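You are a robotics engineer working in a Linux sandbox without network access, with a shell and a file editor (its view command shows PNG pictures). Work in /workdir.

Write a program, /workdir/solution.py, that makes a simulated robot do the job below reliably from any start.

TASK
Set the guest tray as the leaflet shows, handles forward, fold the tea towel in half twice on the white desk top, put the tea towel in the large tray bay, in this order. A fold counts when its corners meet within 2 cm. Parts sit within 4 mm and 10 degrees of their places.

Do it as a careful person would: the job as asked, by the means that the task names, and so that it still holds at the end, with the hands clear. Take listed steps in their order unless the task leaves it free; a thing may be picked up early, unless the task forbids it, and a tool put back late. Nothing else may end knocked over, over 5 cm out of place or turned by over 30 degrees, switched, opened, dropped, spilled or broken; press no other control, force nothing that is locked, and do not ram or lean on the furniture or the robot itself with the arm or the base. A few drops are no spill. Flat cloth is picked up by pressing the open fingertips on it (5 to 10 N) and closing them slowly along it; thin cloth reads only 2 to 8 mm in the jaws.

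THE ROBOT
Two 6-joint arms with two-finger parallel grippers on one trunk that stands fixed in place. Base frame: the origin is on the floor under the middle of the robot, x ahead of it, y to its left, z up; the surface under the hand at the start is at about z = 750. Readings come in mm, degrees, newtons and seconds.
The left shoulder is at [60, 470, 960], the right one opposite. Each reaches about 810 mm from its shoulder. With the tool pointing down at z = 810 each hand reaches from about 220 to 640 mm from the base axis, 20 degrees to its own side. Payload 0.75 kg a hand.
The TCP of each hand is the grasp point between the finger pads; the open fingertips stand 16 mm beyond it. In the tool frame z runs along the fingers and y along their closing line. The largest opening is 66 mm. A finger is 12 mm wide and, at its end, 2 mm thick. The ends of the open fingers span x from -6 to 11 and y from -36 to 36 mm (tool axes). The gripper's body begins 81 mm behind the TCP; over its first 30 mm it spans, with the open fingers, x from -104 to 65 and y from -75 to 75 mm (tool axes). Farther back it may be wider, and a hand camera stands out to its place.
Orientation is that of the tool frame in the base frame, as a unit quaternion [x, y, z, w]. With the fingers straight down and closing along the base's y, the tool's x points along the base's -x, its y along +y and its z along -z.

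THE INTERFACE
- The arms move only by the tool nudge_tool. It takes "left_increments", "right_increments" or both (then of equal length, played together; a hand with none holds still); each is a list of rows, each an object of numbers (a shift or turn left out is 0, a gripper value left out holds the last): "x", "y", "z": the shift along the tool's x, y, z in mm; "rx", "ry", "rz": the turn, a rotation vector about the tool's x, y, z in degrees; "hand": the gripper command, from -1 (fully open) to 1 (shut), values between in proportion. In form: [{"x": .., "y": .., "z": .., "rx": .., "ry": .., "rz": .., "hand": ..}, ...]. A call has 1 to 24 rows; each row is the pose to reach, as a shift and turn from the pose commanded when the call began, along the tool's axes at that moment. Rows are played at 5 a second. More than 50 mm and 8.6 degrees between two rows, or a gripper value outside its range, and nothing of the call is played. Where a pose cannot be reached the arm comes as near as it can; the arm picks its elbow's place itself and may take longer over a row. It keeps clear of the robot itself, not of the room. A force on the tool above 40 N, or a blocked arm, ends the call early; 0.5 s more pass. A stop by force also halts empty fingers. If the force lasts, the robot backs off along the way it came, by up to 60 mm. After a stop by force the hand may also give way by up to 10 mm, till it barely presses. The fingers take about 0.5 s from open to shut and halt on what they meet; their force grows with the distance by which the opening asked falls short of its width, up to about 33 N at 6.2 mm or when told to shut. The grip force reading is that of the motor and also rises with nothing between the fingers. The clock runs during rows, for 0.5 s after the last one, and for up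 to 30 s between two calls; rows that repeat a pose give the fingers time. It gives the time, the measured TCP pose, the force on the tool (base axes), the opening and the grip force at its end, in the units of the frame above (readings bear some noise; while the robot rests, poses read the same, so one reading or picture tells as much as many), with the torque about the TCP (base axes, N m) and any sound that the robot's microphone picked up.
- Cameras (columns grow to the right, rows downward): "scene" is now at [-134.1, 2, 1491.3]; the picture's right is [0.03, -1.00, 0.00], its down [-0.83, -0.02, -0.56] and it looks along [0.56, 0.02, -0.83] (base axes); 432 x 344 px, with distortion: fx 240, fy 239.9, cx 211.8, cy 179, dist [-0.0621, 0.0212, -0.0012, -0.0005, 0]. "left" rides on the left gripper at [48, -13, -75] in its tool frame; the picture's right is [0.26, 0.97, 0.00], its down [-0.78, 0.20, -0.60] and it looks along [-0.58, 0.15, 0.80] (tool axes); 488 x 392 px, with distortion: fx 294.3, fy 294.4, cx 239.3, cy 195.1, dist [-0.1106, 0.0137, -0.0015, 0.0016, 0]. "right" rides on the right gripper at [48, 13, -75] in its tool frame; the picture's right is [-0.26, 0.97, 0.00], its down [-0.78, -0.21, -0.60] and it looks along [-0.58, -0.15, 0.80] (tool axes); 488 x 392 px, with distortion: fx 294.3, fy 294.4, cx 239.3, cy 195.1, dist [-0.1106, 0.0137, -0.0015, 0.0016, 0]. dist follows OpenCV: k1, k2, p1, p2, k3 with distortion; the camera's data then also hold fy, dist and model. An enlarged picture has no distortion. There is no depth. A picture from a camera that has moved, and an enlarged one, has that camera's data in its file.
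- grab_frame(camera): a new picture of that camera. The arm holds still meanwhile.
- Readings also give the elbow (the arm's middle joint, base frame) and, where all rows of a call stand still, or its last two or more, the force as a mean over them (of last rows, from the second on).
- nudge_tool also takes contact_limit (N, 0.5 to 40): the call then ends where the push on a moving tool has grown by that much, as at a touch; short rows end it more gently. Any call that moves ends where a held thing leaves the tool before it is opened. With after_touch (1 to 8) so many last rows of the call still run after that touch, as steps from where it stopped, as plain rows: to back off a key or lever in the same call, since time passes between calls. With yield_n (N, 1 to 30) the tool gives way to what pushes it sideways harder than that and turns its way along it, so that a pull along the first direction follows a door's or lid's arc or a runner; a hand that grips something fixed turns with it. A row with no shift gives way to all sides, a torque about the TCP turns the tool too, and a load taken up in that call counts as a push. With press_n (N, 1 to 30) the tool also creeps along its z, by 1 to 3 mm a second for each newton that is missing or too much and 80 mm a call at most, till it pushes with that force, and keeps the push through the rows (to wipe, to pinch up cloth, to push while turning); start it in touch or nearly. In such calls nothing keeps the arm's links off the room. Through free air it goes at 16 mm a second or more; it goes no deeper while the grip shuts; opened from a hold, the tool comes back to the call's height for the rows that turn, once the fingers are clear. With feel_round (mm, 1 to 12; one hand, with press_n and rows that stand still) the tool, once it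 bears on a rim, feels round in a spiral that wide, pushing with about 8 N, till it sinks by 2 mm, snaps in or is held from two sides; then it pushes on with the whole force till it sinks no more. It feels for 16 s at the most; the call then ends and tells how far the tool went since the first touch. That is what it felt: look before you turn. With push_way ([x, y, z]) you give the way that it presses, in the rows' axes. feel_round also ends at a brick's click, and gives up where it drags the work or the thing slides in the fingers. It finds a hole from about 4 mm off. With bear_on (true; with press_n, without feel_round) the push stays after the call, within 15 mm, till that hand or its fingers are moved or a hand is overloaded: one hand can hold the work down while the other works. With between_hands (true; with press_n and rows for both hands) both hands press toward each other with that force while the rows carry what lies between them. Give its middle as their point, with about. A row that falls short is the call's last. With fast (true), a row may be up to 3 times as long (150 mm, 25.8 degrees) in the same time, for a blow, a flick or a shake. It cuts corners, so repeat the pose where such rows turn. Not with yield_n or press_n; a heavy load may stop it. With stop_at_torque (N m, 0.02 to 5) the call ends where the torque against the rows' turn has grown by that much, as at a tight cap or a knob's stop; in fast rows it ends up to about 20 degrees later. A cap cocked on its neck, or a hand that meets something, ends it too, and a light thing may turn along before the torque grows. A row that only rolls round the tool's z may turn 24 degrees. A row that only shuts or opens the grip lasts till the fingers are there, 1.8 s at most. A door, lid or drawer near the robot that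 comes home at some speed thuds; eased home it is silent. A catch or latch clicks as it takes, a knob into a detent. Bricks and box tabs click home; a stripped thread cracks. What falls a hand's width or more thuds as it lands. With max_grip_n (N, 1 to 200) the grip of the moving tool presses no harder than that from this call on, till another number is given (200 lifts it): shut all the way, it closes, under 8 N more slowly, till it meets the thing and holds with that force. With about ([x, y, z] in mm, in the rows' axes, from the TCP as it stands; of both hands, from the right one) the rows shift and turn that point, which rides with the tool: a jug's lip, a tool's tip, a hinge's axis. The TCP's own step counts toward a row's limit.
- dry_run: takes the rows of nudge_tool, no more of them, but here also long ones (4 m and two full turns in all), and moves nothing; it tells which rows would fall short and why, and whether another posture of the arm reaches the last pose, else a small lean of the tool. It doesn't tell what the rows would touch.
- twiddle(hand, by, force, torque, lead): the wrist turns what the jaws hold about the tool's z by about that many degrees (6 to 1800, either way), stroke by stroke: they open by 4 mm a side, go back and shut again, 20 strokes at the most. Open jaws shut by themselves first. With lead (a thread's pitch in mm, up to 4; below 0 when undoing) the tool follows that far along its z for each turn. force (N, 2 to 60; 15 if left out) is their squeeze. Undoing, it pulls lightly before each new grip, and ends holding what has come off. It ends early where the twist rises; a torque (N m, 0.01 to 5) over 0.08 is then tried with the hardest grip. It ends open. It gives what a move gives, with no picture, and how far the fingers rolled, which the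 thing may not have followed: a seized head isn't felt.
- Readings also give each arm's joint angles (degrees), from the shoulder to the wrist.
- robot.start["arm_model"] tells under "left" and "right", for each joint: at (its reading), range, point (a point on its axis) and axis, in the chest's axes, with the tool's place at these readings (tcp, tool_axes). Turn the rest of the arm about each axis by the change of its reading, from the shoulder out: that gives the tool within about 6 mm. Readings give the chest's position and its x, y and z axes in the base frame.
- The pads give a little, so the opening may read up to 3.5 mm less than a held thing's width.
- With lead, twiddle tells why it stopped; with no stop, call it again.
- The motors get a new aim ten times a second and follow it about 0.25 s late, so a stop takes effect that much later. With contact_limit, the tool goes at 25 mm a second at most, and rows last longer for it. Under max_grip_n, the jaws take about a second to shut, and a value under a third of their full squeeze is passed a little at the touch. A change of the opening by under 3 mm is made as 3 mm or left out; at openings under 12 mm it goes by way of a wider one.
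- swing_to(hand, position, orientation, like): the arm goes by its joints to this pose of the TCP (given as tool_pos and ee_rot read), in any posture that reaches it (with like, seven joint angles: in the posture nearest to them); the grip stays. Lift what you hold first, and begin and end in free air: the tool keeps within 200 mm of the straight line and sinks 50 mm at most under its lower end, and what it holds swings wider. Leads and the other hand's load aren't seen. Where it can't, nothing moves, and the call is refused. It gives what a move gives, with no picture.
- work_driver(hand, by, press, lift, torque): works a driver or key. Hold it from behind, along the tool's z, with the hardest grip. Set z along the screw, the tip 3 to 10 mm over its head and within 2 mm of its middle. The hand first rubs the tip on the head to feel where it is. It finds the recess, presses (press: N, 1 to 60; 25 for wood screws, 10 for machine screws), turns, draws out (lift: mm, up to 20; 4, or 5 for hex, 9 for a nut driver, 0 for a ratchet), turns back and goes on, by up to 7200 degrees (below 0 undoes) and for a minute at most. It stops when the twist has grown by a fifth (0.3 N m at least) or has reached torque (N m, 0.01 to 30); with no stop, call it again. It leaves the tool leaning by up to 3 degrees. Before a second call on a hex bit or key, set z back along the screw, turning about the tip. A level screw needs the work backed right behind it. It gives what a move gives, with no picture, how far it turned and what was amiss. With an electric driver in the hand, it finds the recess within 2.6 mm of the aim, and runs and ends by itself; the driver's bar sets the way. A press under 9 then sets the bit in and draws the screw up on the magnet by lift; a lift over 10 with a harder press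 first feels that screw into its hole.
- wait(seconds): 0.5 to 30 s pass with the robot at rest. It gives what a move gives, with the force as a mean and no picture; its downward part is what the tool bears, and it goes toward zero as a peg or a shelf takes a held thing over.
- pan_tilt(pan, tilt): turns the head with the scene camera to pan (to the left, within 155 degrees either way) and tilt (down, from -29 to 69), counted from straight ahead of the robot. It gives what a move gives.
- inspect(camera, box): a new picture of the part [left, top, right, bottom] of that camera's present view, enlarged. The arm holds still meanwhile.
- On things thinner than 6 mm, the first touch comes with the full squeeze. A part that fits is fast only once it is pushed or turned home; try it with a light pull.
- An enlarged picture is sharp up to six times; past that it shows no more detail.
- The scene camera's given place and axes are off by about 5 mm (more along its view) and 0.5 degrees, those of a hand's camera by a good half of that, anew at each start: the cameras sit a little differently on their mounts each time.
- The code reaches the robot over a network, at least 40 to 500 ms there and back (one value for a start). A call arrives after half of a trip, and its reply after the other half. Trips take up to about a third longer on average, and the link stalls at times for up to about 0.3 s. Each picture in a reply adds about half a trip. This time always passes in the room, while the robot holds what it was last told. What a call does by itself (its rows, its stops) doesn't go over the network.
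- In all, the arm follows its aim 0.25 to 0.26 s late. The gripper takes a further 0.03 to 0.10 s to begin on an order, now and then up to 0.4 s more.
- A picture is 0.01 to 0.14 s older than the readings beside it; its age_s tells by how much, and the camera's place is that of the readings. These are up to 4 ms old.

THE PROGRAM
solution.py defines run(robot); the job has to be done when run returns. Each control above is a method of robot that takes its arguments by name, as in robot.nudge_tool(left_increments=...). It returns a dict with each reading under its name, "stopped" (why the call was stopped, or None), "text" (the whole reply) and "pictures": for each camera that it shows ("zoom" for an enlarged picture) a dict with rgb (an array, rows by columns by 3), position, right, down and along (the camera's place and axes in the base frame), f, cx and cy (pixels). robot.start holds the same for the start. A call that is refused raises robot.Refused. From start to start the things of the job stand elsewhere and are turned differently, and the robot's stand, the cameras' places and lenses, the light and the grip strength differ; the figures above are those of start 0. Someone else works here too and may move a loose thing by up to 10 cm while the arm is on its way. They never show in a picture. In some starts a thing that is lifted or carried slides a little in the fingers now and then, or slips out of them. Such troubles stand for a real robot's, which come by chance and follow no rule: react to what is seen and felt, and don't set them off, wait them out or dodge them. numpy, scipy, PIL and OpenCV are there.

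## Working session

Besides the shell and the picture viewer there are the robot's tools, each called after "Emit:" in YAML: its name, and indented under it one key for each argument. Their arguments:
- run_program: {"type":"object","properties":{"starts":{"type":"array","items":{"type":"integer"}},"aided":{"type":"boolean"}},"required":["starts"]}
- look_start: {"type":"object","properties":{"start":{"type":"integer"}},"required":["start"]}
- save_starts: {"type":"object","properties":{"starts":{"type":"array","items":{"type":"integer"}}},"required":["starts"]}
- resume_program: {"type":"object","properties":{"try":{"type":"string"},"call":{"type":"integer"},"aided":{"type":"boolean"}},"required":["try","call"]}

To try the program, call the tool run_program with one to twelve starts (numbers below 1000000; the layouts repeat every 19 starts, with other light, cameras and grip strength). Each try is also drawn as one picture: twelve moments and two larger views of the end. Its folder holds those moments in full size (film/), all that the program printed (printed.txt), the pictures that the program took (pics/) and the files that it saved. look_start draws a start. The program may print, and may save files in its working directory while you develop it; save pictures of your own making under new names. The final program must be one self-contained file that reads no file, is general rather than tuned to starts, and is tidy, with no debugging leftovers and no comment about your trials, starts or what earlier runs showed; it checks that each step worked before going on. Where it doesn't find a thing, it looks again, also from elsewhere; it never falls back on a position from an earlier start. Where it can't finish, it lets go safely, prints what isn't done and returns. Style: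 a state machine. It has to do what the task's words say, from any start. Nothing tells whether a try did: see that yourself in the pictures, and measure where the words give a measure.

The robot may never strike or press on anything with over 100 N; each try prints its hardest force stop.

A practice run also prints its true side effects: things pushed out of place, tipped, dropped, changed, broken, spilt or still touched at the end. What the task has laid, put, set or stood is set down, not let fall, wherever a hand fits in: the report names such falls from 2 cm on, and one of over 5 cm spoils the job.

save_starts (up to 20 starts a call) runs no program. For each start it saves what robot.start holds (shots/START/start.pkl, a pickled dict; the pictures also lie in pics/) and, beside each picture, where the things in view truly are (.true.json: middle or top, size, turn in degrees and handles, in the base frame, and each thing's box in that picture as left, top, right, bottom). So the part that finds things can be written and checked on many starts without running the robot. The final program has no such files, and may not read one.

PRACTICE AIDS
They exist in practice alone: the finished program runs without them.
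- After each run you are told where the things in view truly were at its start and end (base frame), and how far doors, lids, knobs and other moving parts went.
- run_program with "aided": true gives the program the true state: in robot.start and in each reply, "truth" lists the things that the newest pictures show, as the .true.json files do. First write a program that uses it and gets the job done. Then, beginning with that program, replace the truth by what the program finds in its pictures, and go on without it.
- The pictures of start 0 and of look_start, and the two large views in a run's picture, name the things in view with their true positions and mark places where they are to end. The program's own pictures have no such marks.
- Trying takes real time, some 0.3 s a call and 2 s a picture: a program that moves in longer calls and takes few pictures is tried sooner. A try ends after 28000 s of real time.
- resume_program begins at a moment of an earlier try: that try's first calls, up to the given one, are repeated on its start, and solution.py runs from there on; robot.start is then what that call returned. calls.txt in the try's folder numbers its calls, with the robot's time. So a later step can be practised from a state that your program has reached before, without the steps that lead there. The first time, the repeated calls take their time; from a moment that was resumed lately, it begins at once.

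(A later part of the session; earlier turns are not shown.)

```bash
cd /workdir && sed -n 420,930p solution.py
```

```text
        feet, rims = self.foot_radius * outward, self.top_radius * outward + self.height * UP
        tangents = np.cross(UP, outward)
        facing = ((eye - feet) * np.cross(tangents, rims - feet)).sum(1) > 0
        for k, out in enumerate(outward):
            if facing[k] == (eye[2] > 0):
                yield feet[k], tangents[k], out, "own", -1
            if facing[k] != (eye[2] > self.height):
                yield rims[k], tangents[k], out, "own", -1
            if facing[k] != facing[k - 1]:
                yield from ((point, rims[k] - feet[k], out, "own", -1)
                            for point in np.linspace(feet[k], rims[k], count // 4)[1:-1])
        yield from (edge for edge in self.circles(eye, count) if edge[3] == "band")


class Edges:
    """Points on a body's visible edges: where they should show, and where they are found."""

    def __init__(self, picture, body, view, points, along, outward, contrasts, signs):
        pixels = picture.project(apply(view, points))
        tangents = unit(picture.project(apply(view, points + .1 * along)) - pixels)
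        normals = tangents[:, ::-1] * [1, -1]
        normals *= np.sign(((picture.project(apply(view, points + .1 * outward)) - pixels) * normals).sum(1))[:, None]
        keep = apply(view, points)[:, 2] > 20
        keep &= (pixels > 4).all(1) & (pixels < np.array(picture.light.shape[::-1]) - 5).all(1)
        if body:
            keep &= picture.shows(pixels)
        self.picture, self.body = picture, body
        self.points, self.pixels, self.normals = points[keep], pixels[keep], normals[keep]
        self.ridge = (np.array(contrasts) == "ridge")[keep]
        self.hues = (np.array([HUES[body.colour if name == "own" else name] for name in contrasts]).reshape(-1, 3)
                     * np.c_[signs])[keep]
        self.gap = np.where(self.ridge, max(1.6, picture.focal[0] / np.linalg.norm(view[:3, 3])), 1.0)[:, None]

    def response(self, pixels):
        """How well the picture has these edges at the given pixels (..., n, 2)."""
        outside, middle, inside = (sample(self.picture.rgb, pixels + k * self.gap * self.normals) for k in (1, 0, -1))
        ridge = (2 * middle - outside - inside).min(-1)
        strength = np.where(self.ridge, ridge, ((outside - inside) * self.hues).sum(-1))
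        return strength / np.maximum(sample(self.picture.light, pixels), 15) * (outside.any(-1) & inside.any(-1))

    def scores(self, shifts):
        return np.tanh(self.response(self.pixels + shifts[:, None]) / .25).sum(1)

    def search(self, reach):
        """Find each edge within `reach` pixels across it."""
        offsets = np.arange(-reach, reach + .01, .5)
        found = self.response(self.pixels + offsets[:, None, None] * self.normals)
        peak = (found[1:-1] >= found[:-2]) & (found[1:-1] >= found[2:])
        best = np.argmax(found[1:-1] * peak * np.exp(-.5 * (offsets[1:-1, None] / reach) ** 2), 0)
        each = np.arange(len(best))
        before, top, after = (found[best + k, each] for k in range(3))
        bend = np.minimum(before - 2 * top + after, -1e-6)
        self.offsets = offsets[best + 1] + np.clip(.25 * (before - after) / bend, -1, 1)
        self.found = self.pixels + self.offsets[:, None] * self.normals
        self.weights = np.where(peak[best, each] & (top > .04), np.minimum(top / .15, 1), 0)

    def support(self):
        return np.mean((self.weights > 0) & (abs(self.offsets) < 1.2))


def square_of_shifts(reach, step):
    line = np.arange(-reach, reach + .1, step)
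    return np.stack(np.meshgrid(line, line), -1).reshape(-1, 2)


# ------------------------------------------------------------------- world

ARM_SPREAD = [3] * 6 + [.1] * 4 + [6] * 3 + [.7] * 3
MOUNT_SPREAD = [2.5, 2.5, 5, .3, .3, .3]
SCENE_SPREAD = [5, 5, 10, .5, .5, .5]
JITTER_SPREAD = [.3, .3, .3, .08, .08, .08]


class World:
    """One Kalman filter over the errors of arms and cameras and the places of all things."""

    def __init__(self):
        self.spread = np.zeros(0)
        self.jitter = self.claim(JITTER_SPREAD)
        self.mount = {"scene": self.claim(SCENE_SPREAD), **{side: self.claim(MOUNT_SPREAD) for side in SIDES}}
        self.arm = {side: self.claim(ARM_SPREAD) for side in SIDES}
        self.rings, self.holders, self.cups = (
            [Thing(kind, colour if kind != "cup" else "white", self.claim([30] * 5)) for colour in COLOURS]
            for kind in ("ring", "holder", "cup"))
        self.things = self.rings + self.holders + self.cups
        self.x, self.covariance = np.zeros(len(self.spread)), np.diag(self.spread ** 2)

    def claim(self, spread):
        self.spread = np.r_[self.spread, spread]
        return np.arange(len(self.spread) - len(spread), len(self.spread))

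    def reset(self, slots, value, spread):
        self.x[slots] = value
        self.covariance[slots] = self.covariance[:, slots] = 0
        self.covariance[slots, slots] = np.square(spread)

    def put(self, thing, foot, across, height, tilt=0.0, lean=(0, 0)):
        """Start a thing afresh at `foot`, doubting its place, height and tilt by so much."""
        self.reset(thing.slots, np.r_[foot, lean], [across, across, height, tilt + .02, tilt + .02])
        thing.found, thing.squash = True, np.zeros(3)

    def expect(self, thing, stand, across, height, tilt):
        """Start a thing afresh where it should now be, its handle along the x of `stand`."""
        lean = np.degrees(np.arccos(min(stand[2, 2], 1))) * heading(bearing(stand[:3, 2]) + 90)
        self.put(thing, stand[:3, 3], across, height, tilt, lean[:2])
        thing.handle_votes[:] = 3.0 * (np.arange(180) == round(bearing(stand[:3, 0]) / 2) % 180)

    def loosen(self, thing, across, height, tilt):
        self.covariance[thing.slots, thing.slots] += np.square([across, across, height, tilt, tilt])

    def jog(self, things, shift):
        """Allow that these things have slid together, by about `shift` mm."""
        ways = np.zeros((len(self.x), 3))
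        for thing in things:
            middle = np.mean([self.foot(other) for other in things], 0)
            ways[thing.slots[:2]] = np.c_[np.eye(2), np.cross(UP, self.foot(thing) - middle)[:2] / 250]
        self.covariance += shift ** 2 * ways @ ways.T

    def ring_of(self, holder):
        return self.rings[self.holders.index(holder)]

    def cup_in(self, holder):
        """The cup that sits in a holder, if one does."""
        for cup in self.cups:
            off = self.top(cup) - self.foot(holder) - (CUP_SEAT + cup.height) * UP
            if cup.found and holder.found and np.linalg.norm(off[:2]) < 8 and off[2] < 5:
                return cup
        return None

    def lies(self, thing):
        return np.linalg.norm(self.x[thing.slots[3:]]) > TOPPLED / 2

    def stand(self, thing):
        """Pose of a thing's foot, with x toward its handle; toward its underside if it lies."""
        body = self.pose(thing)
        return spun(body, bearing(body[:3, 2]) if self.lies(thing) else thing.handle())

    def pose(self, thing, x=None):
        return small_pose(np.r_[(self.x if x is None else x)[thing.slots], 0])

    def foot(self, thing):
        return self.x[thing.slots[:3]].copy()

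    def top(self, thing):
        return apply(self.pose(thing), thing.height * UP)

    def frames(self, picture, x):
        """Poses of the tool that bears the camera (if any) and of the camera."""
        mounted = picture.given @ small_pose(x[self.mount[picture.name]])
        if picture.name == "scene":
            return None, mounted @ small_pose(x[self.jitter] / 8)
        tool = true_pose(picture.name, picture.q, x[self.arm[picture.name]]) @ small_pose(x[self.jitter])
        return tool, tool @ mounted

    def aim(self, picture):
        """Give a picture the present estimate of its camera, and blank out the fingers in it."""
        tool, picture.camera = self.frames(picture, self.x)
        if tool is not None:
            mask = np.zeros(picture.light.shape, np.uint8)
            for side in (1, -1):
                corners = (FINGER + [0, picture.opening / 2, 0]) * [1, side, 1]
                outline = np.vstack([corners + (corners[0] - corners) * t for t in (0, .3, .6)])
                cv2.fillConvexPoly(mask, cv2.convexHull(picture.pixels(apply(tool, outline)).astype(np.int32)), 1)
            picture.clear = 1 - cv2.dilate(mask, np.ones((11, 11), np.uint8)).astype(np.float32)

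    def overlaps(self, points, eye, thing, behind=False):
        """Which points the thing hides from the eye (with `behind`, also those that it backs)."""
        levels = np.linspace(0, 1, 7)
        centres = apply(self.pose(thing), np.outer(levels * thing.height, UP))
        share = (centres[:, 2] - points[..., 2:]) / (eye[2] - points[..., 2:])
        crossing = points[..., None, :2] + share[..., None] * (eye - points)[..., None, :2]
        radii = thing.foot_radius + (thing.top_radius - thing.foot_radius) * levels + 1.5
        return ((np.linalg.norm(crossing - centres[:, :2], axis=-1) < radii) & (behind | (share > 0))).any(-1)

    def hidden(self, points, eye, but):
        hidden = np.zeros(points.shape[:-1], bool)
        for other in self.holders + self.cups:
            if other.found and other is not but:
                hidden |= self.overlaps(points, eye, other)
        return hidden

    def edges(self, picture, thing, x, frames, count=48):
        """The edges of a thing (of the fingers, for None) as they should show with the estimate x."""
        tool, camera = frames
        parts = []
        if thing is None:
            view = inverse(camera) @ tool
            for side in (1, -1):
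                corners = (FINGER + [0, picture.opening / 2, 0]) * [1, side, 1]
                for a, b in FINGER_EDGES:
                    parts += [(point, corners[b] - corners[a], point - corners[:5].mean(0), "grey", 1)
                              for point in np.linspace(corners[a], corners[b], 8)[1:-1]]
        else:
            body = self.pose(thing, x)
            view, eye = inverse(camera) @ body, apply(inverse(body), camera[:3, 3])
            parts = list((thing.profile if self.lies(thing) else thing.circles)(eye, count))
            points = apply(body, np.reshape([part[0] for part in parts], (-1, 3)))
            parts = list(compress(parts, ~self.hidden(points, camera[:3, 3], thing)))
        vectors = (np.array([part[k] for part in parts], float).reshape(-1, 3) for k in range(3))
        return Edges(picture, thing, view, *vectors, [part[3] for part in parts], [part[4] for part in parts])

    def misfit(self, picture, edges, x):
        tool, camera = self.frames(picture, x)
        view = inverse(camera)
        points = np.vstack([apply(view @ (self.pose(e.body, x) if e.body else tool), e.points) for e in edges])
        return ((picture.project(points) - np.vstack([e.found for e in edges]))
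                * np.vstack([e.normals for e in edges])).sum(1)

    def fit(self, picture, bodies, x, reaches):
        """Fit the estimate to the edges in a picture; gives it, its information, and the last edges."""
        prior = information = np.linalg.inv(self.covariance)
        for reach in reaches:
            frames = self.frames(picture, x)
            edges = [e for e in (self.edges(picture, body, x, frames) for body in bodies) if len(e.points) >= 12]
            if not edges:
                break
            for e in edges:
                e.search(reach if e.body else min(reach, 3))
            slots = np.concatenate([self.jitter, self.mount[picture.name], self.arm.get(picture.name, []),
                                    *(e.body.slots for e in edges if e.body)]).astype(int)
            misfit = self.misfit(picture, edges, x)
            slopes = np.zeros((len(misfit), len(x)))
            for slot in slots:
                slopes[:, slot] = (self.misfit(picture, edges, x + .01 * (np.arange(len(x)) == slot)) - misfit) / .01
            trust, step = np.concatenate([e.weights for e in edges]) ** 2, np.zeros(len(x))
            for _ in range(4):
                weights = trust / (1 + ((misfit + slopes @ step) / (reach / 4)) ** 2)
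                information = prior + slopes.T @ (slopes * weights[:, None])
                step = np.linalg.solve(information, prior @ (self.x - x) - slopes.T @ (weights * misfit))
            x = x + step
        return x, information, edges

    def swivel(self, picture, things, reach):
        """A first estimate for a picture whose camera may look `reach` pixels aside."""
        shifts, best = square_of_shifts(reach, 2), (-1, self.x)
        tool, camera = self.frames(picture, self.x)
        for roll in (-5, 0, 5) if reach > 20 else (0,):
            rolled = camera @ pose(rotation=turn([0, 0, roll]))
            scores = sum(self.edges(picture, thing, self.x, (tool, rolled), 20).scores(shifts) for thing in things)
            if scores.max() > best[0]:
                across, down = np.degrees(shifts[np.argmax(scores)] / picture.focal / 1.1)
                change = rolled @ pose(rotation=turn([down, -across, 0])) @ inverse(camera)
                local, x = inverse(tool) @ change @ tool, self.x.copy()
                x[self.jitter] = np.r_[local[:3, 3], turn_vector(local)]
                best = scores.max(), x
        return best[1]

    def seat_camera(self, pictures):
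        """Find how a hand's camera sits on its mount, from the fingers in some of its pictures."""
        shifts, scores = np.mgrid[-9:9:.7, -9:9:.7, -17:17:1.].reshape(3, -1).T, 0
        for picture in pictures:
            tool, camera = frames = self.frames(picture, self.x)
            edges = self.edges(picture, None, self.x, frames)
            pixels = picture.project(apply(inverse(camera) @ tool, edges.points) - shifts[:, None])
            scores += np.tanh(edges.response(pixels) / .25).sum(1)
        self.reset(self.mount[pictures[0].name][:3], shifts[np.argmax(scores)], [.6, .6, 1])

    def slide(self, picture, thing, reach):
        """Shift a thing on its level to where the picture shows it best; gives that fit, 0 to 1."""
        edges = self.edges(picture, thing, self.x, self.frames(picture, self.x), 32)
        if len(edges.points) < 10:
            return 0.0
        top = self.top(thing)
        slopes = picture.pixels(top + np.eye(3)[:2]) - picture.pixels(top)
        shifts = square_of_shifts(reach, max(reach / 24, 1 / abs(slopes).max()))
        best = shifts[np.argmax(edges.scores(shifts @ slopes))]
        self.x[thing.slots[:2]] += best
        fits = np.tanh(edges.response(edges.pixels + best @ slopes) / .25)
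        return min(fits[kind].mean() for kind in (edges.ridge, ~edges.ridge) if kind.any())

    def track(self, picture, thing, reach):
        """Bring the estimate of a thing that may have shifted by `reach` mm near to what a picture shows."""
        self.slide(picture, thing, reach)
        self.x[thing.slots] = self.fit(picture, [thing], self.x, (12, 8, 5))[0][thing.slots]

    def learn(self, picture, things=None, doubt=0):
        """Update the filter with a picture; gives the things that it confirms, and those that it misses."""
        things = [thing for thing in things or self.things if thing.found]
        self.reset(self.jitter, 0, JITTER_SPREAD)
        self.aim(picture)
        on_hand = picture.name in SIDES
        fingers = [None] if on_hand and picture.opening > 64 else []
        x = self.swivel(picture, things, doubt) if doubt and on_hand else self.x
        x, _, edges = self.fit(picture, things + fingers, x, (12, 9, 6, 4, 3, 2)[on_hand:] if doubt else (6, 4, 2))
        missed = [e.body for e in edges if e.body and e.support() < 0.5]
        seen = [e.body for e in edges if e.body and e.body not in missed]
        if seen:
            self.x, information, _ = self.fit(picture, seen + fingers, x, (2,))
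            self.covariance = np.linalg.inv(information)
            self.aim(picture)
        for thing in seen:
            if thing.kind == "holder":
                self.vote_on_handle(picture, thing)
        return seen, missed

    def vote_on_handle(self, picture, holder):
        loops = heading(np.arange(0, 360, 2))[:, None] * HANDLE[:, :1] + UP * HANDLE[:, 1:]
        points, eye = apply(self.pose(holder), loops), picture.camera[:3, 3]
        pixels = picture.pixels(points)
        telling = picture.shows(pixels) & ~self.hidden(points, eye, holder)
        for same_colour in (holder, self.ring_of(holder)):
            telling &= ~self.overlaps(points, eye, same_colour, True)
        votes = ((tint(sample(picture.rgb, pixels), holder.colour) - .25) * telling).sum(1)
        if telling[(np.argmax(votes) + np.arange(-6, 7)) % 180].any(1).all():
            holder.handle_votes += votes

    def candidates(self, picture, thing, low, high, level, toppled):
        """Likely places within a box, seen from above: of the top of such a thing or, if toppled, of its colour."""
        points, rgb, shown = picture.plan(level + (40 if toppled else thing.height), low, high, 1.5)
        radius = np.linalg.norm(square_of_shifts(39, 1.5), axis=1).reshape(53, 53)

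        def band(inner, outer):
            inside = (inner <= radius) & (radius < outer)
            return inside / inside.sum()

        if thing.kind == "cup" and toppled:
            feature, kernel = tint(rgb, "green") * cv2.GaussianBlur(rgb.min(-1), (0, 0), 5) ** 2, band(0, 15)
        elif thing.kind == "cup":
            feature = np.log(rgb.min(-1) + 20)
            feature = np.clip(feature - cv2.GaussianBlur(feature, (0, 0), 1.5), -.02, .06) * shown
            kernel = band(27.6, 29.6) - band(24, 26.5)
        elif thing.kind == "holder":
            feature, kernel = tint(rgb, thing.colour), band(0, 29) - band(31, 37)
        else:
            feature, kernel = tint(rgb, thing.colour), band(26.5, 31) - band(0, 22)
        match = cv2.filter2D(feature, -1, kernel, borderType=cv2.BORDER_CONSTANT)
        peaks = (match >= cv2.dilate(match, np.ones((15, 15), np.uint8))) & (match > 0) & shown
        others = [other for other in self.things
                  if other.found and other is not thing and (other.kind == "ring") == (thing.kind == "ring")]
        return [place for place in points[peaks][np.argsort(-match[peaks])[:10 if thing.kind == "cup" else 3]]
                if not any(9 * (other.kind != thing.kind) <= np.linalg.norm((place - self.foot(other))[:2]) < 45
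                           for other in others)]

    def is_ring(self, picture, thing):
        """Whether what was taken for a holder is only the ring of its colour, with no body to it."""
        if thing.kind != "holder" or np.linalg.norm(self.foot(thing) - self.foot(self.ring_of(thing))) > 70:
            return False
        body = self.pose(thing)
        toward = heading(bearing(apply(inverse(body), picture.camera[:3, 3])) + np.arange(-40, 41, 10))
        inside = apply(body, [radius * toward + height * UP for radius, height in product((0, 12, 24), (4, 12))])
        return tint(sample(picture.rgb, picture.pixels(inside)), thing.colour).mean() < 0.6

    def rate(self, picture, thing, low, high, level, tilt):
        """How well a thing with about this tilt fits at best within a box of a picture, and its place there."""
        toppled, best = tilt == TOPPLED, (0.0, None)
        for place in self.candidates(picture, thing, low, high, level, toppled):
            for lean in tilt * heading(np.arange(0, 360, 15 if toppled else 45 if tilt else 360)):
                axis = turn(lean)[:, 2]
                self.put(thing, place - (21 * axis + 13 * UP if toppled else thing.height * axis), 8, 3, 8, lean[:2])
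                score = self.slide(picture, thing, min(6 + tilt, 20))
                if toppled and score > 0.35:
                    self.track(picture, thing, 1)
                    score = self.slide(picture, thing, 1)
                if score > best[0] and not self.is_ring(picture, thing):
                    best = score, self.x[thing.slots]
        return best

    def spot(self, picture, thing, low, high, level, height_doubt):
        """Look for a thing within a box of a picture; says whether it is there."""
        self.aim(picture)
        best, thing.handle_votes[:] = (0.3, None), 0
        for tilt, handicap in STANCES[:1 if thing.kind == "ring" else None]:
            if best[0] < 0.6:
                score, place = self.rate(picture, thing, low, high, level, tilt)
                best = max(best, (score - handicap, place), key=lambda pair: pair[0])
        place, thing.found = best[1], False
        if place is not None:
            self.put(thing, place[:3], 20, height_doubt, 4 * place[3:].any(), place[3:])
        return thing.found


# --------------------------------------------------------------- work cell

TRAY_FLOOR, TRAY_RIM = DESK + 5, DESK + 20
PLATE_EDGE, PLATE_TOP = 190.0, 835.0
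RINGS_TO_BAY, RINGS_TO_MIDDLE, TRAY_HALF = 171.0, 116.0, np.array([160.0, 145.0])
SEARCH_LOW, SEARCH_HIGH = np.array([180.0, -620.0]), np.array([800.0, 660.0])
SHEET_HALF_WIDTH, SHEET_LENGTH, SHEET_SLOPE = 210.0, 300.0, np.array([0.49, 0.0, 0.872])
SHEET_TO_WALL = 172.0
SEARCH_VIEWS = ((400, -300), (580, -330), (430, -40), (400, -500), (450, 300))


def box_corners(low, high, top=DESK + 70):
    return np.array([(x, y, z) for x in (low[0], high[0]) for y in (low[1], high[1]) for z in (DESK, top)])


def gripper_points(opening=66.0):
    """Points on the outside of the fingers and of the gripper's body, in the tool frame."""
    points = []
    for back in (0, 8, 16, 26, 36, 50, 65, 80, 97):
        points += [(x, side * (opening / 2 + y), 16 - back) for side in (1, -1) for y in (0, 2.5 + .41 * back)
                   for x in np.linspace(max(-3 - .35 * back, -28), min(8.5 + .22 * back, 24), 3)]
    for x, y, z in (((-30, 30), 75, (-81, -115)), ((-104, -50), 27, (-84, -140)), ((36, 66), 30, (-66, -100)),
                    ((-40, 50), 38, (-115, -200))):
        points += [(a, b, c) for a in np.linspace(*x, 4) for b in np.linspace(-y, y, 2 + y // 10) for c in z]
    return np.array(points, float)


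GRIPPER = gripper_points()


class Cell:
    """The two arms, the cameras, and what is known of the desk."""

    def __init__(self, robot):
        self.robot, self.world = robot, World()
        self.arms = {side: Arm(robot, side, lambda side=side: self.world.x[self.world.arm[side]]) for side in SIDES}
        self.overview = Picture("scene", robot.start["pictures"]["scene"])
        self.first_sights = {side: Picture(side, robot.start["pictures"][side], self.arms[side]) for side in SIDES}
        self.leaflet = None

    def photo(self, arm):
        picture = Picture(arm.side, self.robot.grab_frame(camera=arm.side)["pictures"][arm.side], arm)
        self.world.aim(picture)
        return picture

    def zoom(self, points):
        """An enlarged scene picture that takes in these points."""
        self.world.aim(self.overview)
        pixels = np.clip(self.overview.pixels(points), 0, np.array(self.overview.light.shape[::-1]) - 1)
        box = [int(value) for value in np.r_[pixels.min(0), np.ceil(pixels.max(0))]]
        picture = Picture("scene", self.robot.inspect(camera="scene", box=box)["pictures"]["zoom"])
        self.world.aim(picture)
        return picture

    def turn_head(self, pan, tilt):
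        self.robot.pan_tilt(pan=pan, tilt=tilt)
        self.overview = Picture("scene", self.robot.grab_frame(camera="scene")["pictures"]["scene"])

    def park(self, arm):
        """Take an arm up and aside, out of the scene camera's view."""
        outward = np.sign(SHOULDER[arm.side][1])
        aside = tool_pose(np.array([300, 540 * outward, DESK + 260]), 10 * outward, 0)
        if np.linalg.norm((arm.tool() - aside)[:3, 3]) > 30:
            self.travel(arm, aside)

    def make_way(self, arm=None):
        """Park every arm but this one."""
        for other in self.arms.values():
            if other is not arm:
                self.park(other)

    def wall(self):
        """The x of the wall behind the desk, which the leaflet stands before."""
        return np.inf if self.leaflet is None else self.leaflet[0, 3] + SHEET_TO_WALL

    def clearance(self, points, but=(), floor=TRAY_RIM):
        """Least gap from the points (..., n, 3) to the floor, the robot's plate, the wall, the leaflet and things."""
        world = self.world
        gaps = [points[..., 2] - floor, np.maximum(points[..., 0] - PLATE_EDGE, points[..., 2] - PLATE_TOP),
                self.wall() - points[..., 0]]
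        for thing in world.holders + world.cups:
            if thing.found and thing not in but:
                offset = points - world.top(thing)
                gaps.append(np.maximum(np.linalg.norm(offset[..., :2], axis=-1) - thing.top_radius, offset[..., 2]))
                if thing.kind == "holder":
                    gaps.append(self.handle_gap(points, thing))
        if self.leaflet is not None:
            x, y, z = np.moveaxis(apply(inverse(self.leaflet), points), -1, 0)
            ahead = z * SHEET_SLOPE[0] - x * SHEET_SLOPE[2]
            gaps.append(np.max([ahead, abs(y) - SHEET_HALF_WIDTH, z - SHEET_LENGTH * SHEET_SLOPE[2]], 0) - 5)
        return np.min(gaps, 0).min(-1)

    def handle_gap(self, points, holder):
        offset = points - self.world.top(holder) - 41 * heading(holder.handle())
        return np.maximum(np.linalg.norm(offset[..., :2], axis=-1) - 9, offset[..., 2])

    def travel(self, arm, goal, body=GRIPPER, but=()):
        """Move through free air to a pose, by the first of some routes that is clear."""
        start, end = arm.q, arm.solve(goal)
        if end is None:
            raise Trouble(f"a pose is beyond the reach of the {arm.side} arm")

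        def gap(q):
            return self.clearance(apply(arm.tool(q), body), but)

        def lifted(q, height, back):
            tool = raised(arm.tool(q), height)
            tool[:2, 3] -= back * heading(q[0])[:2]
            return arm.solve(tool) if arm.margin(tool) > -8 else q

        wanted, rated = min(12, gap(start) - 2, gap(end) - 2), []
        for height, back in ((0, 0), (25, 0), (0, 50), (50, 0), (50, 60), (50, 130), (100, 30), (100, 130)):
            route = [start, *(lifted(q, height, back) for q in (start, end) if height + back), end]
            least = min(gap(q) for a, b in zip(route, route[1:])
                        for q in np.linspace(a, b, 3 + int(abs(b - a).max() / 3)))
            rated.append((least, route))
            if least >= wanted:
                break
        arm.swing(max(rated, key=lambda pair: pair[0])[1])

    def find_rings(self):
        """Find the tray by its four rings."""
        world, low, high = self.world, np.array([330.0, -260.0]), np.array([660.0, 320.0])
        for _ in range(2):
            picture = self.zoom(box_corners(low, high, DESK + 20))
            feet = [world.foot(ring) for ring in world.rings if world.spot(picture, ring, low, high, TRAY_FLOOR, .1)]
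            if len(feet) < 2:
                low, high = SEARCH_LOW, SEARCH_HIGH
                continue
            low, high = np.min(feet, 0)[:2] - 110, np.max(feet, 0)[:2] + 110
        if len(world.learn(picture, world.rings)[0]) < 4:
            raise Lost("the tray's rings are not to be seen")

    def tray(self):
        """Pose of the tray: at the middle of the row of rings, x pointing away from the large bay."""
        feet = np.array([self.world.foot(ring) for ring in self.world.rings])
        row = np.linalg.svd(feet - feet.mean(0))[2][0]
        return pose(feet.mean(0), turn([0, 0, bearing(row * np.sign(row[1])) - 90]))

    def find_leaflet(self):
```

```bash
cd /workdir && sed -n 930,1400p solution.py
```

```text
    def find_leaflet(self):
        """Find the leaning sheet behind the tray by its outline: it is warmer in tone than the room."""
        middle = self.tray()[:3, 3] * [1, 1, 0] + [90, -70, DESK]
        foot = box_corners(middle - [60, 300, 0], middle + [0, 300, 0])
        picture = self.zoom(np.vstack([foot, middle + [200, 0, 280]]))
        warmth = (picture.rgb[..., 0] - picture.rgb[..., 2]) / picture.light

        def outline(grow):
            corners = [side * (SHEET_HALF_WIDTH + grow) * heading(90) + up * SHEET_SLOPE for side, up in
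                       ((1, -grow), (-1, -grow), (-1, SHEET_LENGTH + grow), (1, SHEET_LENGTH + grow))]
            return np.linspace(corners, np.roll(corners, 1, 0), 14)[1:-1].reshape(-1, 3)

        places, rated = middle + np.mgrid[-60:61:3, -120:121:3, 0:1].reshape(3, -1).T, []
        for yaw in range(-9, 10, 2):
            inside, outside = (sample(warmth, picture.pixels(places[:, None] + outline(grow) @ turn([0, 0, yaw]).T))
                               for grow in (-4, 4))
            scores = np.tanh((inside - outside) / .06).mean(1)
            rated.append((scores.max(), pose(places[np.argmax(scores)], turn([0, 0, yaw]))))
        score, self.leaflet = max(rated, key=lambda pair: pair[0])
        if score < 0.25:
            raise Lost("the leaflet is not to be seen")

    def find_things(self, things):
        """Find holders and cups afresh, first beside the tray and then anywhere on the desk."""
        world, beside = self.world, self.tray()[1, 3] - 130
        for thing in things:
            thing.found = False
        for low, high in (((180, -600), (790, beside)), ((180, -640), (520, beside + 40)),
                          ((450, -640), (800, beside + 40)), ((180, beside - 40), (640, beside + 320)),
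                          ((180, beside + 240), (800, 660))):
            lost = [thing for thing in things if not thing.found]
            if not lost:
                break
            picture = self.zoom(box_corners(low, high))
            spotted = [thing for thing in lost if world.spot(picture, thing, low, high, DESK + 3, 3)]
            for thing in world.learn(picture, spotted + world.rings)[1]:
                thing.found = thing.kind == "ring"

    def search_by_hand(self):
        """Look down on the desk through the hands' cameras, for the holders and cups that the head does not see."""
        world = self.world
        for x, y in SEARCH_VIEWS:
            lost = [thing for thing in world.holders + world.cups if not thing.found]
            if not lost:
                break
            arm, middle = self.arms["left" if y > 0 else "right"], np.array([x, y, DESK])
            self.make_way(arm)
            view = tool_pose(middle, bearing(middle - SHOULDER[arm.side]), 35, (-130, 0, 200))
            self.travel(arm, arm.within_reach(view))
            picture = self.photo(arm)
            world.learn(picture, doubt=12)
            spotted = [thing for thing in lost if world.spot(picture, thing, middle - 170, middle + 170, DESK + 3, 3)]
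            for thing in world.learn(picture, spotted)[1]:
                thing.found = False

    def touch_tray(self, shift):
        """Allow that a touch has slid the tray, and all that stands on it, by about `shift` mm."""
        world, to_tray = self.world, inverse(self.tray())
        world.jog([thing for thing in world.things if thing.found
                   and (abs(apply(to_tray, world.foot(thing))[:2] + [RINGS_TO_MIDDLE, 0]) < TRAY_HALF).all()], shift)

    def check_things(self):
        """Look over the desk from above, and find anew whatever is not where it was."""
        world, loose, missed = self.world, self.world.holders + self.world.cups, []
        self.make_way()
        for near_tray in (True, False):
            side = self.tray()[1, 3] - 150
            group = [thing for thing in loose if thing.found and (world.foot(thing)[1] > side) == near_tray]
            group += world.rings * near_tray
            if group:
                feet = np.array([world.foot(thing) for thing in group])
                missed += world.learn(self.zoom(box_corners(feet.min(0) - 60, feet.max(0) + 60)), group, near_tray)[1]
        for thing in loose:
            thing.found &= thing not in missed or bool(thing.kind == "holder" and world.cup_in(thing))
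        self.find_things([thing for thing in loose if not thing.found])

    def calibrate(self, arm):
        """Show the rings to a hand's camera from several sides, to learn the errors of its arm."""
        world, tray, side = self.world, self.tray(), np.sign(SHOULDER[arm.side][1])
        world.seat_camera([self.first_sights[arm.side], self.photo(arm)])
        views = [(25, 0, 18, (-50, 0, 185)), (45, -85, 8, (-70, 0, 130)), (50, -40, 30, (-20, 0, 125)),
                 (70, 25, 0, (-60, 0, 150)), (30, -15, 5, (-200, 0, 190))]
        if arm.side == "left":
            views += [(60, -55, 25, (-190, 0, 300)), (60, -100, 25, (-170, 0, 290))]
        confirmed = 0
        for along, yaw, lean, at in views:
            goal = tool_pose(apply(tray, (0, along * side, 0)), yaw * side, lean, at)
            for _ in range(20):
                if arm.margin(goal) < 12 or self.clearance(apply(goal, GRIPPER)) < 25:
                    goal[:3, 3] += 6 * unit(SHOULDER[arm.side] - goal[:3, 3])
            self.travel(arm, goal)
            picture = self.photo(arm)
            seen, _ = world.learn(picture, None if confirmed else world.rings, doubt=(64, 24, 12)[min(confirmed, 2)])
            confirmed += len(seen) >= 2
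        if confirmed < 3:
            raise Trouble(f"the {arm.side} hand's camera did not find the rings")


# -------------------------------------------------------- holders and cups

RIM_IN_HAND = {"holder": np.array([1.5, 0, -4]), "cup": np.array([1.5, 0, 3])}
SQUEEZE = {"holder": 4, "cup": 3}
CUP_IN_JAWS = 55.4
LEANS, TURNS = np.array([0, 10, 19, 27, 34, -10, -20]), np.arange(0, 360, 10)
RISING_LEANS, RISING_TILTS = (34, 42, 50, 58, 66, 74, 86, 100), (0, 10, 20, TOPPLED)
NEVER = 1e4
MOST_HOPS = 40
BUMP = 14  # newtons of push that end a descent
GRIPPER_FLOOR = np.where(GRIPPER[:, 2] > -30, DESK - 20, TRAY_RIM)


def grip_on(thing, lean, turned):
    """Pose of the tool, in the frame of a thing's stand, that takes it round its rim."""
    return tool_pose(thing.height * UP, turned, lean, RIM_IN_HAND[thing.kind])


def tipped(thing, degrees):
    """A thing's stand, tipped toward +x on the edge of its foot, with its middle over the origin."""
    rotation = turn([0, degrees, 0])
    return pose(rotation[0, 2] * np.array([-thing.height / 2, 0, thing.foot_radius]), rotation)


def backed(tool, distance):
    """The pose drawn back and up, so that the hand's camera keeps in view what was between the fingers."""
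    return raised(tool @ pose((0, 0, -.75 * distance)), .25 * distance)


def outline_of(thing):
    """Points on a thing, in the frame of its stand."""
    around = heading(np.arange(0, 360, 30))
    handle = [(50, 0, 16), (50, 0, 36)] if thing.kind == "holder" else np.zeros((0, 3))
    return np.vstack([thing.foot_radius * around, thing.top_radius * around + thing.height * UP, handle])


class Parts:
    """Moves holders and cups; where one grip won't do, by way of the large bay."""

    def __init__(self, cell):
        self.cell, self.world = cell, cell.world
        self.in_hand, self.hops = None, 0
        self.tried = []  # grips that came to nothing

    def place_in_ring(self, holder):
        return spun(pose(self.world.foot(self.world.ring_of(holder)), self.cell.tray()[:3, :3]), 180)

    def rests_at(self, thing, stand):
        off = inverse(stand) @ self.world.stand(thing)
        return (thing.found and np.linalg.norm(off[:2, 3]) < 3.8 and off[2, 3] < 2.8
                and off[2, 2] > np.cos(np.radians(5)) and (thing.kind == "cup" or abs(bearing(off[:3, 0])) < 6.5))

    def is_set(self, holder):
        """Whether a holder sits in its ring with the handle forward."""
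        return self.rests_at(holder, self.place_in_ring(holder))

    def all_set(self):
        return all(self.is_set(holder) and self.world.cup_in(holder) for holder in self.world.holders)

    def free_spot(self, thing):
        """A free stand in the large bay that both arms reach."""
        tray = self.cell.tray()
        middle = apply(inverse(tray), (0, 0, 0))[1].clip(-45, 45)
        spots = [tray @ pose((-RINGS_TO_BAY + ahead, aside, 0)) for ahead, aside in
                 ((0, middle), (0, 75), (0, -75), (45, middle), (-45, middle))]
        return max(spots, key=lambda spot: min(self.cell.clearance(apply(spot, outline_of(thing)), [thing], 0), 35))

    def strain(self, arm, thing, tools):
        """How awkward these poses of the tool at a thing are, for the joints and for room."""
        reach = np.array([arm.ease(raised(tool, 20)) for tool in tools])
        room = self.cell.clearance(np.array([apply(tool, GRIPPER) for tool in tools]), [thing], GRIPPER_FLOOR)
        costs = (12 / np.maximum(reach, .1)) ** 2 + (8 / np.maximum(room, .1)) ** 2 + NEVER * ((reach < 3) | (room < 2))
        for tried in self.tried:
            costs += 2 * (np.linalg.norm((tools - tried) * [40, 40, 40, 1], axis=(1, 2)) < 25)
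        return costs

    def costs(self, arm, thing, stand):
        """How awkward each grip (lean, turn) is on a thing at this stand."""
        costs = self.strain(arm, thing, [stand @ grip_on(thing, lean, turned) for lean in LEANS for turned in TURNS])
        return costs.reshape(len(LEANS), -1) + ((LEANS[:, None] - 8) / 25) ** 2 + .7 * (LEANS[:, None] <= 0)

    def plan(self, thing, goal):
        """The first hop of the easiest way to a goal: its arm, its grip, and the stand where it ends."""
        cost, *hop = (self.plan_rise if self.world.lies(thing) else self.plan_carry)(thing, goal)
        if cost >= NEVER:
            raise Trouble(f"no grip was found for the {thing}")
        return hop

    def plan_carry(self, thing, goal):
        spot, arms = self.free_spot(thing), list(self.cell.arms.values())
        start, relay, end = (np.array([[np.roll(costs, -spin, 1) for spin in range(len(TURNS))]
                                       for costs in (self.costs(arm, thing, stand) for arm in arms)])
                             for stand in (self.world.stand(thing), spot, goal))
        if thing.kind == "holder":
            end[:, 1:] = NEVER
            for costs in (start, relay):
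                costs += NEVER * (abs(wrap(2 * TURNS)) > 100)
        onward = (relay + end.min(1, keepdims=True)).min((0, 2, 3))
        ways = np.array([start[:, :1] + end, start[:, :1] + relay + onward[:, None, None] + 3])
        relayed, side, spin, lean, turned = np.unravel_index(np.argmin(ways), ways.shape)
        return (ways.min(), arms[side], grip_on(thing, LEANS[lean], TURNS[turned]),
                spun(spot if relayed else goal, TURNS[spin]))

    def plan_rise(self, thing, goal):
        """Swing a toppled thing up by its rim till it rocks onto its foot, or else lay it within better reach."""
        tilts, spins = np.array(list(product(RISING_TILTS, TURNS))).T
        ends, ways = [spun(goal, spin) @ tipped(thing, tilt) for tilt, spin in zip(tilts, spins)], []
        for arm, lean, (sign, turned) in product(self.cell.arms.values(), RISING_LEANS, ((1, 0), (-1, 180))):
            grip = grip_on(thing, sign * lean, turned)
            costs = self.strain(arm, thing, [stand @ grip for stand in [self.world.stand(thing)] + ends])
            costs = costs[0] + costs[1:] + (tilts / 15) ** 2
            ways.append((costs.min(), arm, grip, ends[np.argmin(costs)]))
        return min(ways, key=lambda way: way[0])

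    def hop(self, thing, goal):
        """Bring a thing to its goal, or else into the large bay."""
        self.hops += 1
        if self.hops > MOST_HOPS:
            raise GiveUp(f"the {thing} will not stay in its place")
        arm, grip, _ = self.plan(thing, goal)
        self.tried.append(self.world.stand(thing) @ grip)
        self.cell.make_way(arm)
        self.look(arm, thing, backed(self.tried[-1], 110), 20)
        self.tried.pop()
        chosen, grip, stand = self.plan(thing, goal)
        if chosen is arm and not self.rests_at(thing, goal):
            self.tried.append(self.world.stand(thing) @ grip)
            self.take(arm, thing, grip)
            self.tried.pop()
            self.set_down(arm, thing, stand)

    def look(self, arm, thing, tool, doubt):
        """Look at a thing from this pose of the tool, doubting the camera's aim by so many pixels."""
        self.cell.travel(arm, arm.within_reach(tool))
        picture = self.cell.photo(arm)
        if not doubt or thing not in self.world.learn(picture, doubt=doubt)[0]:
            self.world.loosen(thing, 4, 2, 5)
            self.world.track(picture, thing, 14)
            if thing not in self.world.learn(picture)[0]:
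                raise Trouble(f"the {thing} is not where it was")

    def take(self, arm, thing, grip):
        world, rim = self.world, RIM_IN_HAND[thing.kind]
        arm.jaws(66)
        planned = world.stand(thing)
        world.loosen(thing, 1.5, 1, 2)
        self.look(arm, thing, raised(planned @ grip, 42), 10)
        stand = world.stand(thing)
        if abs(spin_between(planned, stand)) > 12:
            raise Trouble(f"the {thing} is not turned as it seemed")
        tool, top = stand @ grip, world.top(thing)
        arm.line(raised(tool, 22 - rim[2]), 14)
        arm.settle(top + (22 - rim[2]) * UP, rim)
        self.cell.touch_tray(.3)
        arm.settle(top, rim, 1.8, 2, contact_limit=BUMP)
        arm.jaws(0, 0, max_grip_n=SQUEEZE[thing.kind])
        if not 35 < arm.opening < 63:
            raise Trouble(f"the jaws missed the {thing}")
        self.in_hand = arm, thing, inverse(arm.tool()) @ stand
        arm.line(arm.within_reach(raised(arm.tool(), 65 if world.lies(thing) else 30)), 10)

    def look_in_hand(self):
        """Measure anew how the thing sits between the fingers."""
        arm, thing, held = self.in_hand
        if arm.opening < 30:
            raise Trouble(f"the {thing} slipped out of the fingers")
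        picture = self.cell.photo(arm)
        self.world.expect(thing, arm.tool() @ held, 3, 3, 3)
        if thing.kind == "cup":
            thing.squash = arm.tool()[:3, 1] * (CUP_IN_JAWS - arm.opening) / 2
        self.world.track(picture, thing, 8)
        if thing in self.world.learn(picture)[0]:
            seen = inverse(self.world.frames(picture, self.world.x)[0]) @ self.world.stand(thing)
            spin = spin_between(held, seen)
            held = seen if abs(spin) < 20 else spun(seen, -spin)
            self.in_hand = arm, thing, held
        return held

    def set_down(self, arm, thing, stand):
        world = self.world
        rest = spun(pose(stand[:3, 3] + thing.foot_radius * stand[2, 0] * UP), bearing(stand[:3, 0]))
        in_holder = rest[2, 3] > TRAY_FLOOR + CUP_SEAT / 2
        above, brink, drop, inward = (50, 42, 3, 0) if in_holder else (30, 13, 1, 1.3)
        # A soft arm strays outward as it sinks.
        stand = pose(inward * unit(SHOULDER[arm.side] - stand[:3, 3]) * LEVEL) @ stand
        held = self.look_in_hand()
        body = np.vstack([GRIPPER, apply(held, outline_of(thing))])
        self.cell.travel(arm, arm.within_reach(raised(stand, above) @ inverse(held)), body, [thing])
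        held = self.look_in_hand()
        arm.line(raised(stand, brink) @ inverse(held), 10)
        arm.settle(stand[:3, 3] + brink * UP, held[:3, 3])
        if in_holder:
            arm.line(raised(stand, 20) @ inverse(held), 8)
        arm.settle(stand[:3, 3] + drop * UP, held[:3, 3], 1.8, 2, contact_limit=BUMP)
        arm.jaws(66, 66)
        self.in_hand = None
        for holder in world.holders:
            if np.linalg.norm(world.foot(holder) - stand[:3, 3]) < 20:
                world.loosen(holder, .7, .5, 1)
                holder.handle_votes *= 3 / max(holder.handle_votes.max(), 3)
        world.expect(thing, rest, 2, 1.5, 2)
        self.cell.touch_tray(.4)
        arm.settle(arm.tool()[:3, 3] + 24 * UP, tries=1)
        self.look(arm, thing, backed(arm.tool(), 72), 0)

    def put_aside(self):
        """Set the thing in hand, if there is one, down in the large bay, turned as it suits the arm."""
        if not self.in_hand:
            return
        arm, thing, held = self.in_hand
        spot = self.free_spot(thing)

        def comfort(stand):
            tool = stand @ inverse(held)
            return min(arm.ease(raised(tool, 20)), self.cell.clearance(apply(tool, GRIPPER), [thing], DESK - 20))

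        try:
            if arm.opening > 30:
                arm.line(arm.within_reach(raised(arm.tool(), 30)), 10)
                self.set_down(arm, thing, max((spun(spot, spin) for spin in TURNS), key=comfort))
        finally:
            thing.found, self.in_hand = False, None


# ------------------------------------------------------------ seeing the towel

TOWEL_LENGTH, TOWEL_WIDTH = 416.0, 296.0
TOWEL_LEVEL = DESK + 3


def patch(xs, ys, step=4.0):
    """Grid points that fill a level rectangle, given by its ranges in x and y."""
    return np.mgrid[xs[0]:xs[1]:step, ys[0]:ys[1]:step, 0:1].reshape(3, -1).T


def level_frame(point, degrees):
    """A level frame on the towel, with its x along this bearing."""
    return pose(point * LEVEL + TOWEL_LEVEL * UP, turn([0, 0, degrees]))


class Sight:
    """A picture read as cloth: the towel is warmer in tone than the desk, and its stripes are green."""

    def __init__(self, picture):
        self.picture = picture
        red, green, blue = np.moveaxis(np.log(cv2.GaussianBlur(picture.rgb, (0, 0), .7) + 6), -1, 0)
        warmth, stripes = green - blue, green - red
        lit = (green > np.percentile(green, 85) - .7) & (picture.clear > .99)
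        desk = lit & (abs(warmth - np.percentile(warmth[lit], 15)) < .04)
        warmth, stripes = warmth - np.median(warmth[desk]), stripes - np.median(stripes[desk])
        cloth = np.clip((warmth - np.maximum(.5 * stripes, -1.5 * stripes - .02) - .068) / .04, -1, 1)
        told = ((green > np.median(green[desk]) - 1.1) | (stripes > .15)) * picture.clear
        self.features = np.dstack([cloth, np.clip(stripes / .12, 0, 2), np.ones_like(cloth)]) * told[..., None]

    def at(self, points):
        """For each point: towel (1) or not (-1), how green, and whether the picture tells."""
        return sample(self.features, self.picture.pixels(points))

    def outline(self, low=SEARCH_LOW, high=SEARCH_HIGH):
        """Points round the largest striped patch within a box."""
        points = self.picture.plan(TOWEL_LEVEL, low, high, 1.5)[0]
        cloth, stripes, _ = np.moveaxis(self.at(points), -1, 0)
        mask = cv2.morphologyEx((cloth > 0).astype(np.uint8), cv2.MORPH_OPEN, np.ones((3, 3), np.uint8))
        contours = cv2.findContours(mask, cv2.RETR_EXTERNAL, cv2.CHAIN_APPROX_NONE)[0]
        for contour in sorted(contours, key=cv2.contourArea, reverse=True):
            inside = cv2.drawContours(np.zeros_like(mask), [contour], 0, 1, cv2.FILLED) > 0
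            if cv2.contourArea(contour) > 4000 and np.mean(stripes[inside] > .4) > .15:
                return points[contour[:, 0, 1], contour[:, 0, 0]]
        raise Lost("the towel is not to be seen")

    def corner(self, near, inward, reach):
        """The best square corner about a point: its place, the bearing that halves it, and its fit (up to 1)."""
        places = near + np.c_[square_of_shifts(reach, 1), np.zeros((2 * reach + 1) ** 2)]
        along, across = np.arange(3, 42, 4.)[:, None, None], np.array([1.5, 4, 7])[:, None]
        rated = []
        for halving in inward + np.arange(-30, 31, 5):
            a, b = heading([halving - 45, halving + 45])
            fits = 0
            for side in (1, -1):
                probes = np.vstack([(along + side * 3) * u + side * across * v for u, v in ((a, b), (b, a))])
                fits = fits + side * self.at(places[:, None] + probes.reshape(-1, 3))[..., 0].mean(1) / 2
            rated.append((fits.max(), places[fits > fits.max() - .01].mean(0), halving))
        fit, place, halving = max(rated, key=lambda entry: entry[0])
        return place, halving, fit

    def near_edge(self, corner):
        """Where the twice folded towel begins, measured along it from a frame at its far corner."""
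        cloth = self.at(apply(corner, patch((-260, -150), (-120, -30), 1)))[:, 0]
        return np.flatnonzero(cloth.reshape(110, -1).mean(1) > 0).min(initial=109) - 260

    def pattern(self, frame, marks):
        """Those marks (in a frame on the towel) that the picture tells of, and how they look."""
        looks = self.at(apply(frame, marks))
        return marks[looks[:, 2] > .99], looks[looks[:, 2] > .99]

    def match(self, pattern, frame, ahead=(-18, 18), aside=18, swing=4):
        """Slide a frame to where the picture shows a pattern best; gives the frame and the fit (up to 1)."""
        marks, looks = pattern
        middle = pose(marks.mean(0))
        shifts, angles = patch((ahead[0], ahead[1] + 1), (-aside, aside + 1), 4), np.arange(-swing, swing + .1, 2)
        for _ in range(2):
            rated = []
            for angle in angles:
                turned = apply(spun(middle, angle) @ inverse(middle), marks)
                seen = self.at(apply(frame, shifts[:, None] + turned))
                fits = (np.exp(-2 * ((seen - looks) ** 2).sum(-1)) + .5 * (1 - seen[..., 2])).mean(1)
                rated.append((fits.max(), shifts[np.argmax(fits)], angle))
            fit, shift, angle = max(rated, key=lambda entry: entry[0])
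            shifts, angles = shift + patch((-3, 3.1), (-3, 3.1), 1), angle + np.arange(-1.5, 1.6, .25)
        return frame @ pose(shift) @ spun(middle, angle) @ inverse(middle), fit


class Shape:
    """How the towel lies. Its frame is at the near left corner, with x along the left edge."""

    def __init__(self, sight):
        self.sight, outline = sight, sight.outline()
        guess = (cv2.minAreaRect(outline[:, :2].astype(np.float32))[2] + 45) % 90 - 45
        near, far = (sight.corner(outline[np.argmax(outline @ heading(guess + outward))], guess + outward + 180, 10)[0]
                     for outward in (135, 45))
        self.frame, self.length = level_frame(near, bearing(far - near)), np.linalg.norm(far - near)
        self.outline = apply(inverse(self.frame), outline)
        self.width = -self.outline[:, 1].min()
        self.area = cv2.contourArea(self.outline[:, :2].astype(np.float32))
        self.bearing, self.along, self.left = bearing(far - near), self.frame[:3, 0], self.frame[:3, 1]

    def point(self, along, across):
        """The point so far along the left edge, and so far in from it."""
        return apply(self.frame, (along, -across, 0))

    def measures(self, length, width, within):
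        """Whether the outline is a rectangle of about this size."""
        return (abs(self.length - length) < within and abs(self.width - width) < within
                and self.area > .9 * (length - within / 2) * (width - within / 2))

    def near_end(self, across):
        """How far along lies the near end, so far in from the left edge."""
        lane = self.outline[abs(self.outline[:, 1] + across) < 6, 0]
        return np.median(lane[lane < lane.min() + 8])

    def right_edge(self, along):
        """How far in from the left edge lies the right one, so far along."""
        lane = -self.outline[abs(self.outline[:, 0] - along) < 12, 1]
        return np.median(lane[lane > lane.max() - 8])

    def flap(self, way):
        """The corner of the near (-1) or far (1) flap, if it sticks out past the crease, and its inward bearing."""
        inward, waist = 58 if way > 0 else 110, min(map(self.right_edge, self.length / 2 + np.arange(-40, 41, 10)))
        half = self.outline[way * (self.outline[:, 0] - self.length / 2) > -10]
        if -half[:, 1].min() < waist + 17:
            return None
        half = half[half[:, 1] < half[:, 1].min() + 12]
        tip = apply(self.frame, half[np.argmin(half @ heading(inward))])
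        place, halving, fit = self.sight.corner(tip, self.bearing + inward, 12)
        return (place, halving) if fit > .6 else None


# ---------------------------------------------------------- handling the towel

TIPS = np.array([2.7, 0.0, 16.0])  # between the fingertips, in the tool frame
NARROW_GRIPPER = gripper_points(34)
TOWEL_BOX = box_corners((200, 100), (790, 650), DESK + 10)
PINCH_FORCE = 7

# The first fold. An arc: its radius, how far past the crease and how high it peaks, and its slack.
# An aim: where the fingertips end, from the spot that the cloth in them is to cover (along, left, up).
MIDDLE_SHIFT = 18  # of the first pinch, toward the far end
MIDDLE_ARC, MIDDLE_AIM = (128, 0, 154, -10), (-1, -16, 7)
FLAP_ARCS = {1: (132, 35, 150, -12), -1: (135, 35, 150, 8)}
FLAP_AIMS = {1: (-5, -16, 15), -1: (8, 3, 15)}
BRUSH_HEIGHT = 8.5  # of the fingertip that strokes the far corner flat

# The second fold.
```

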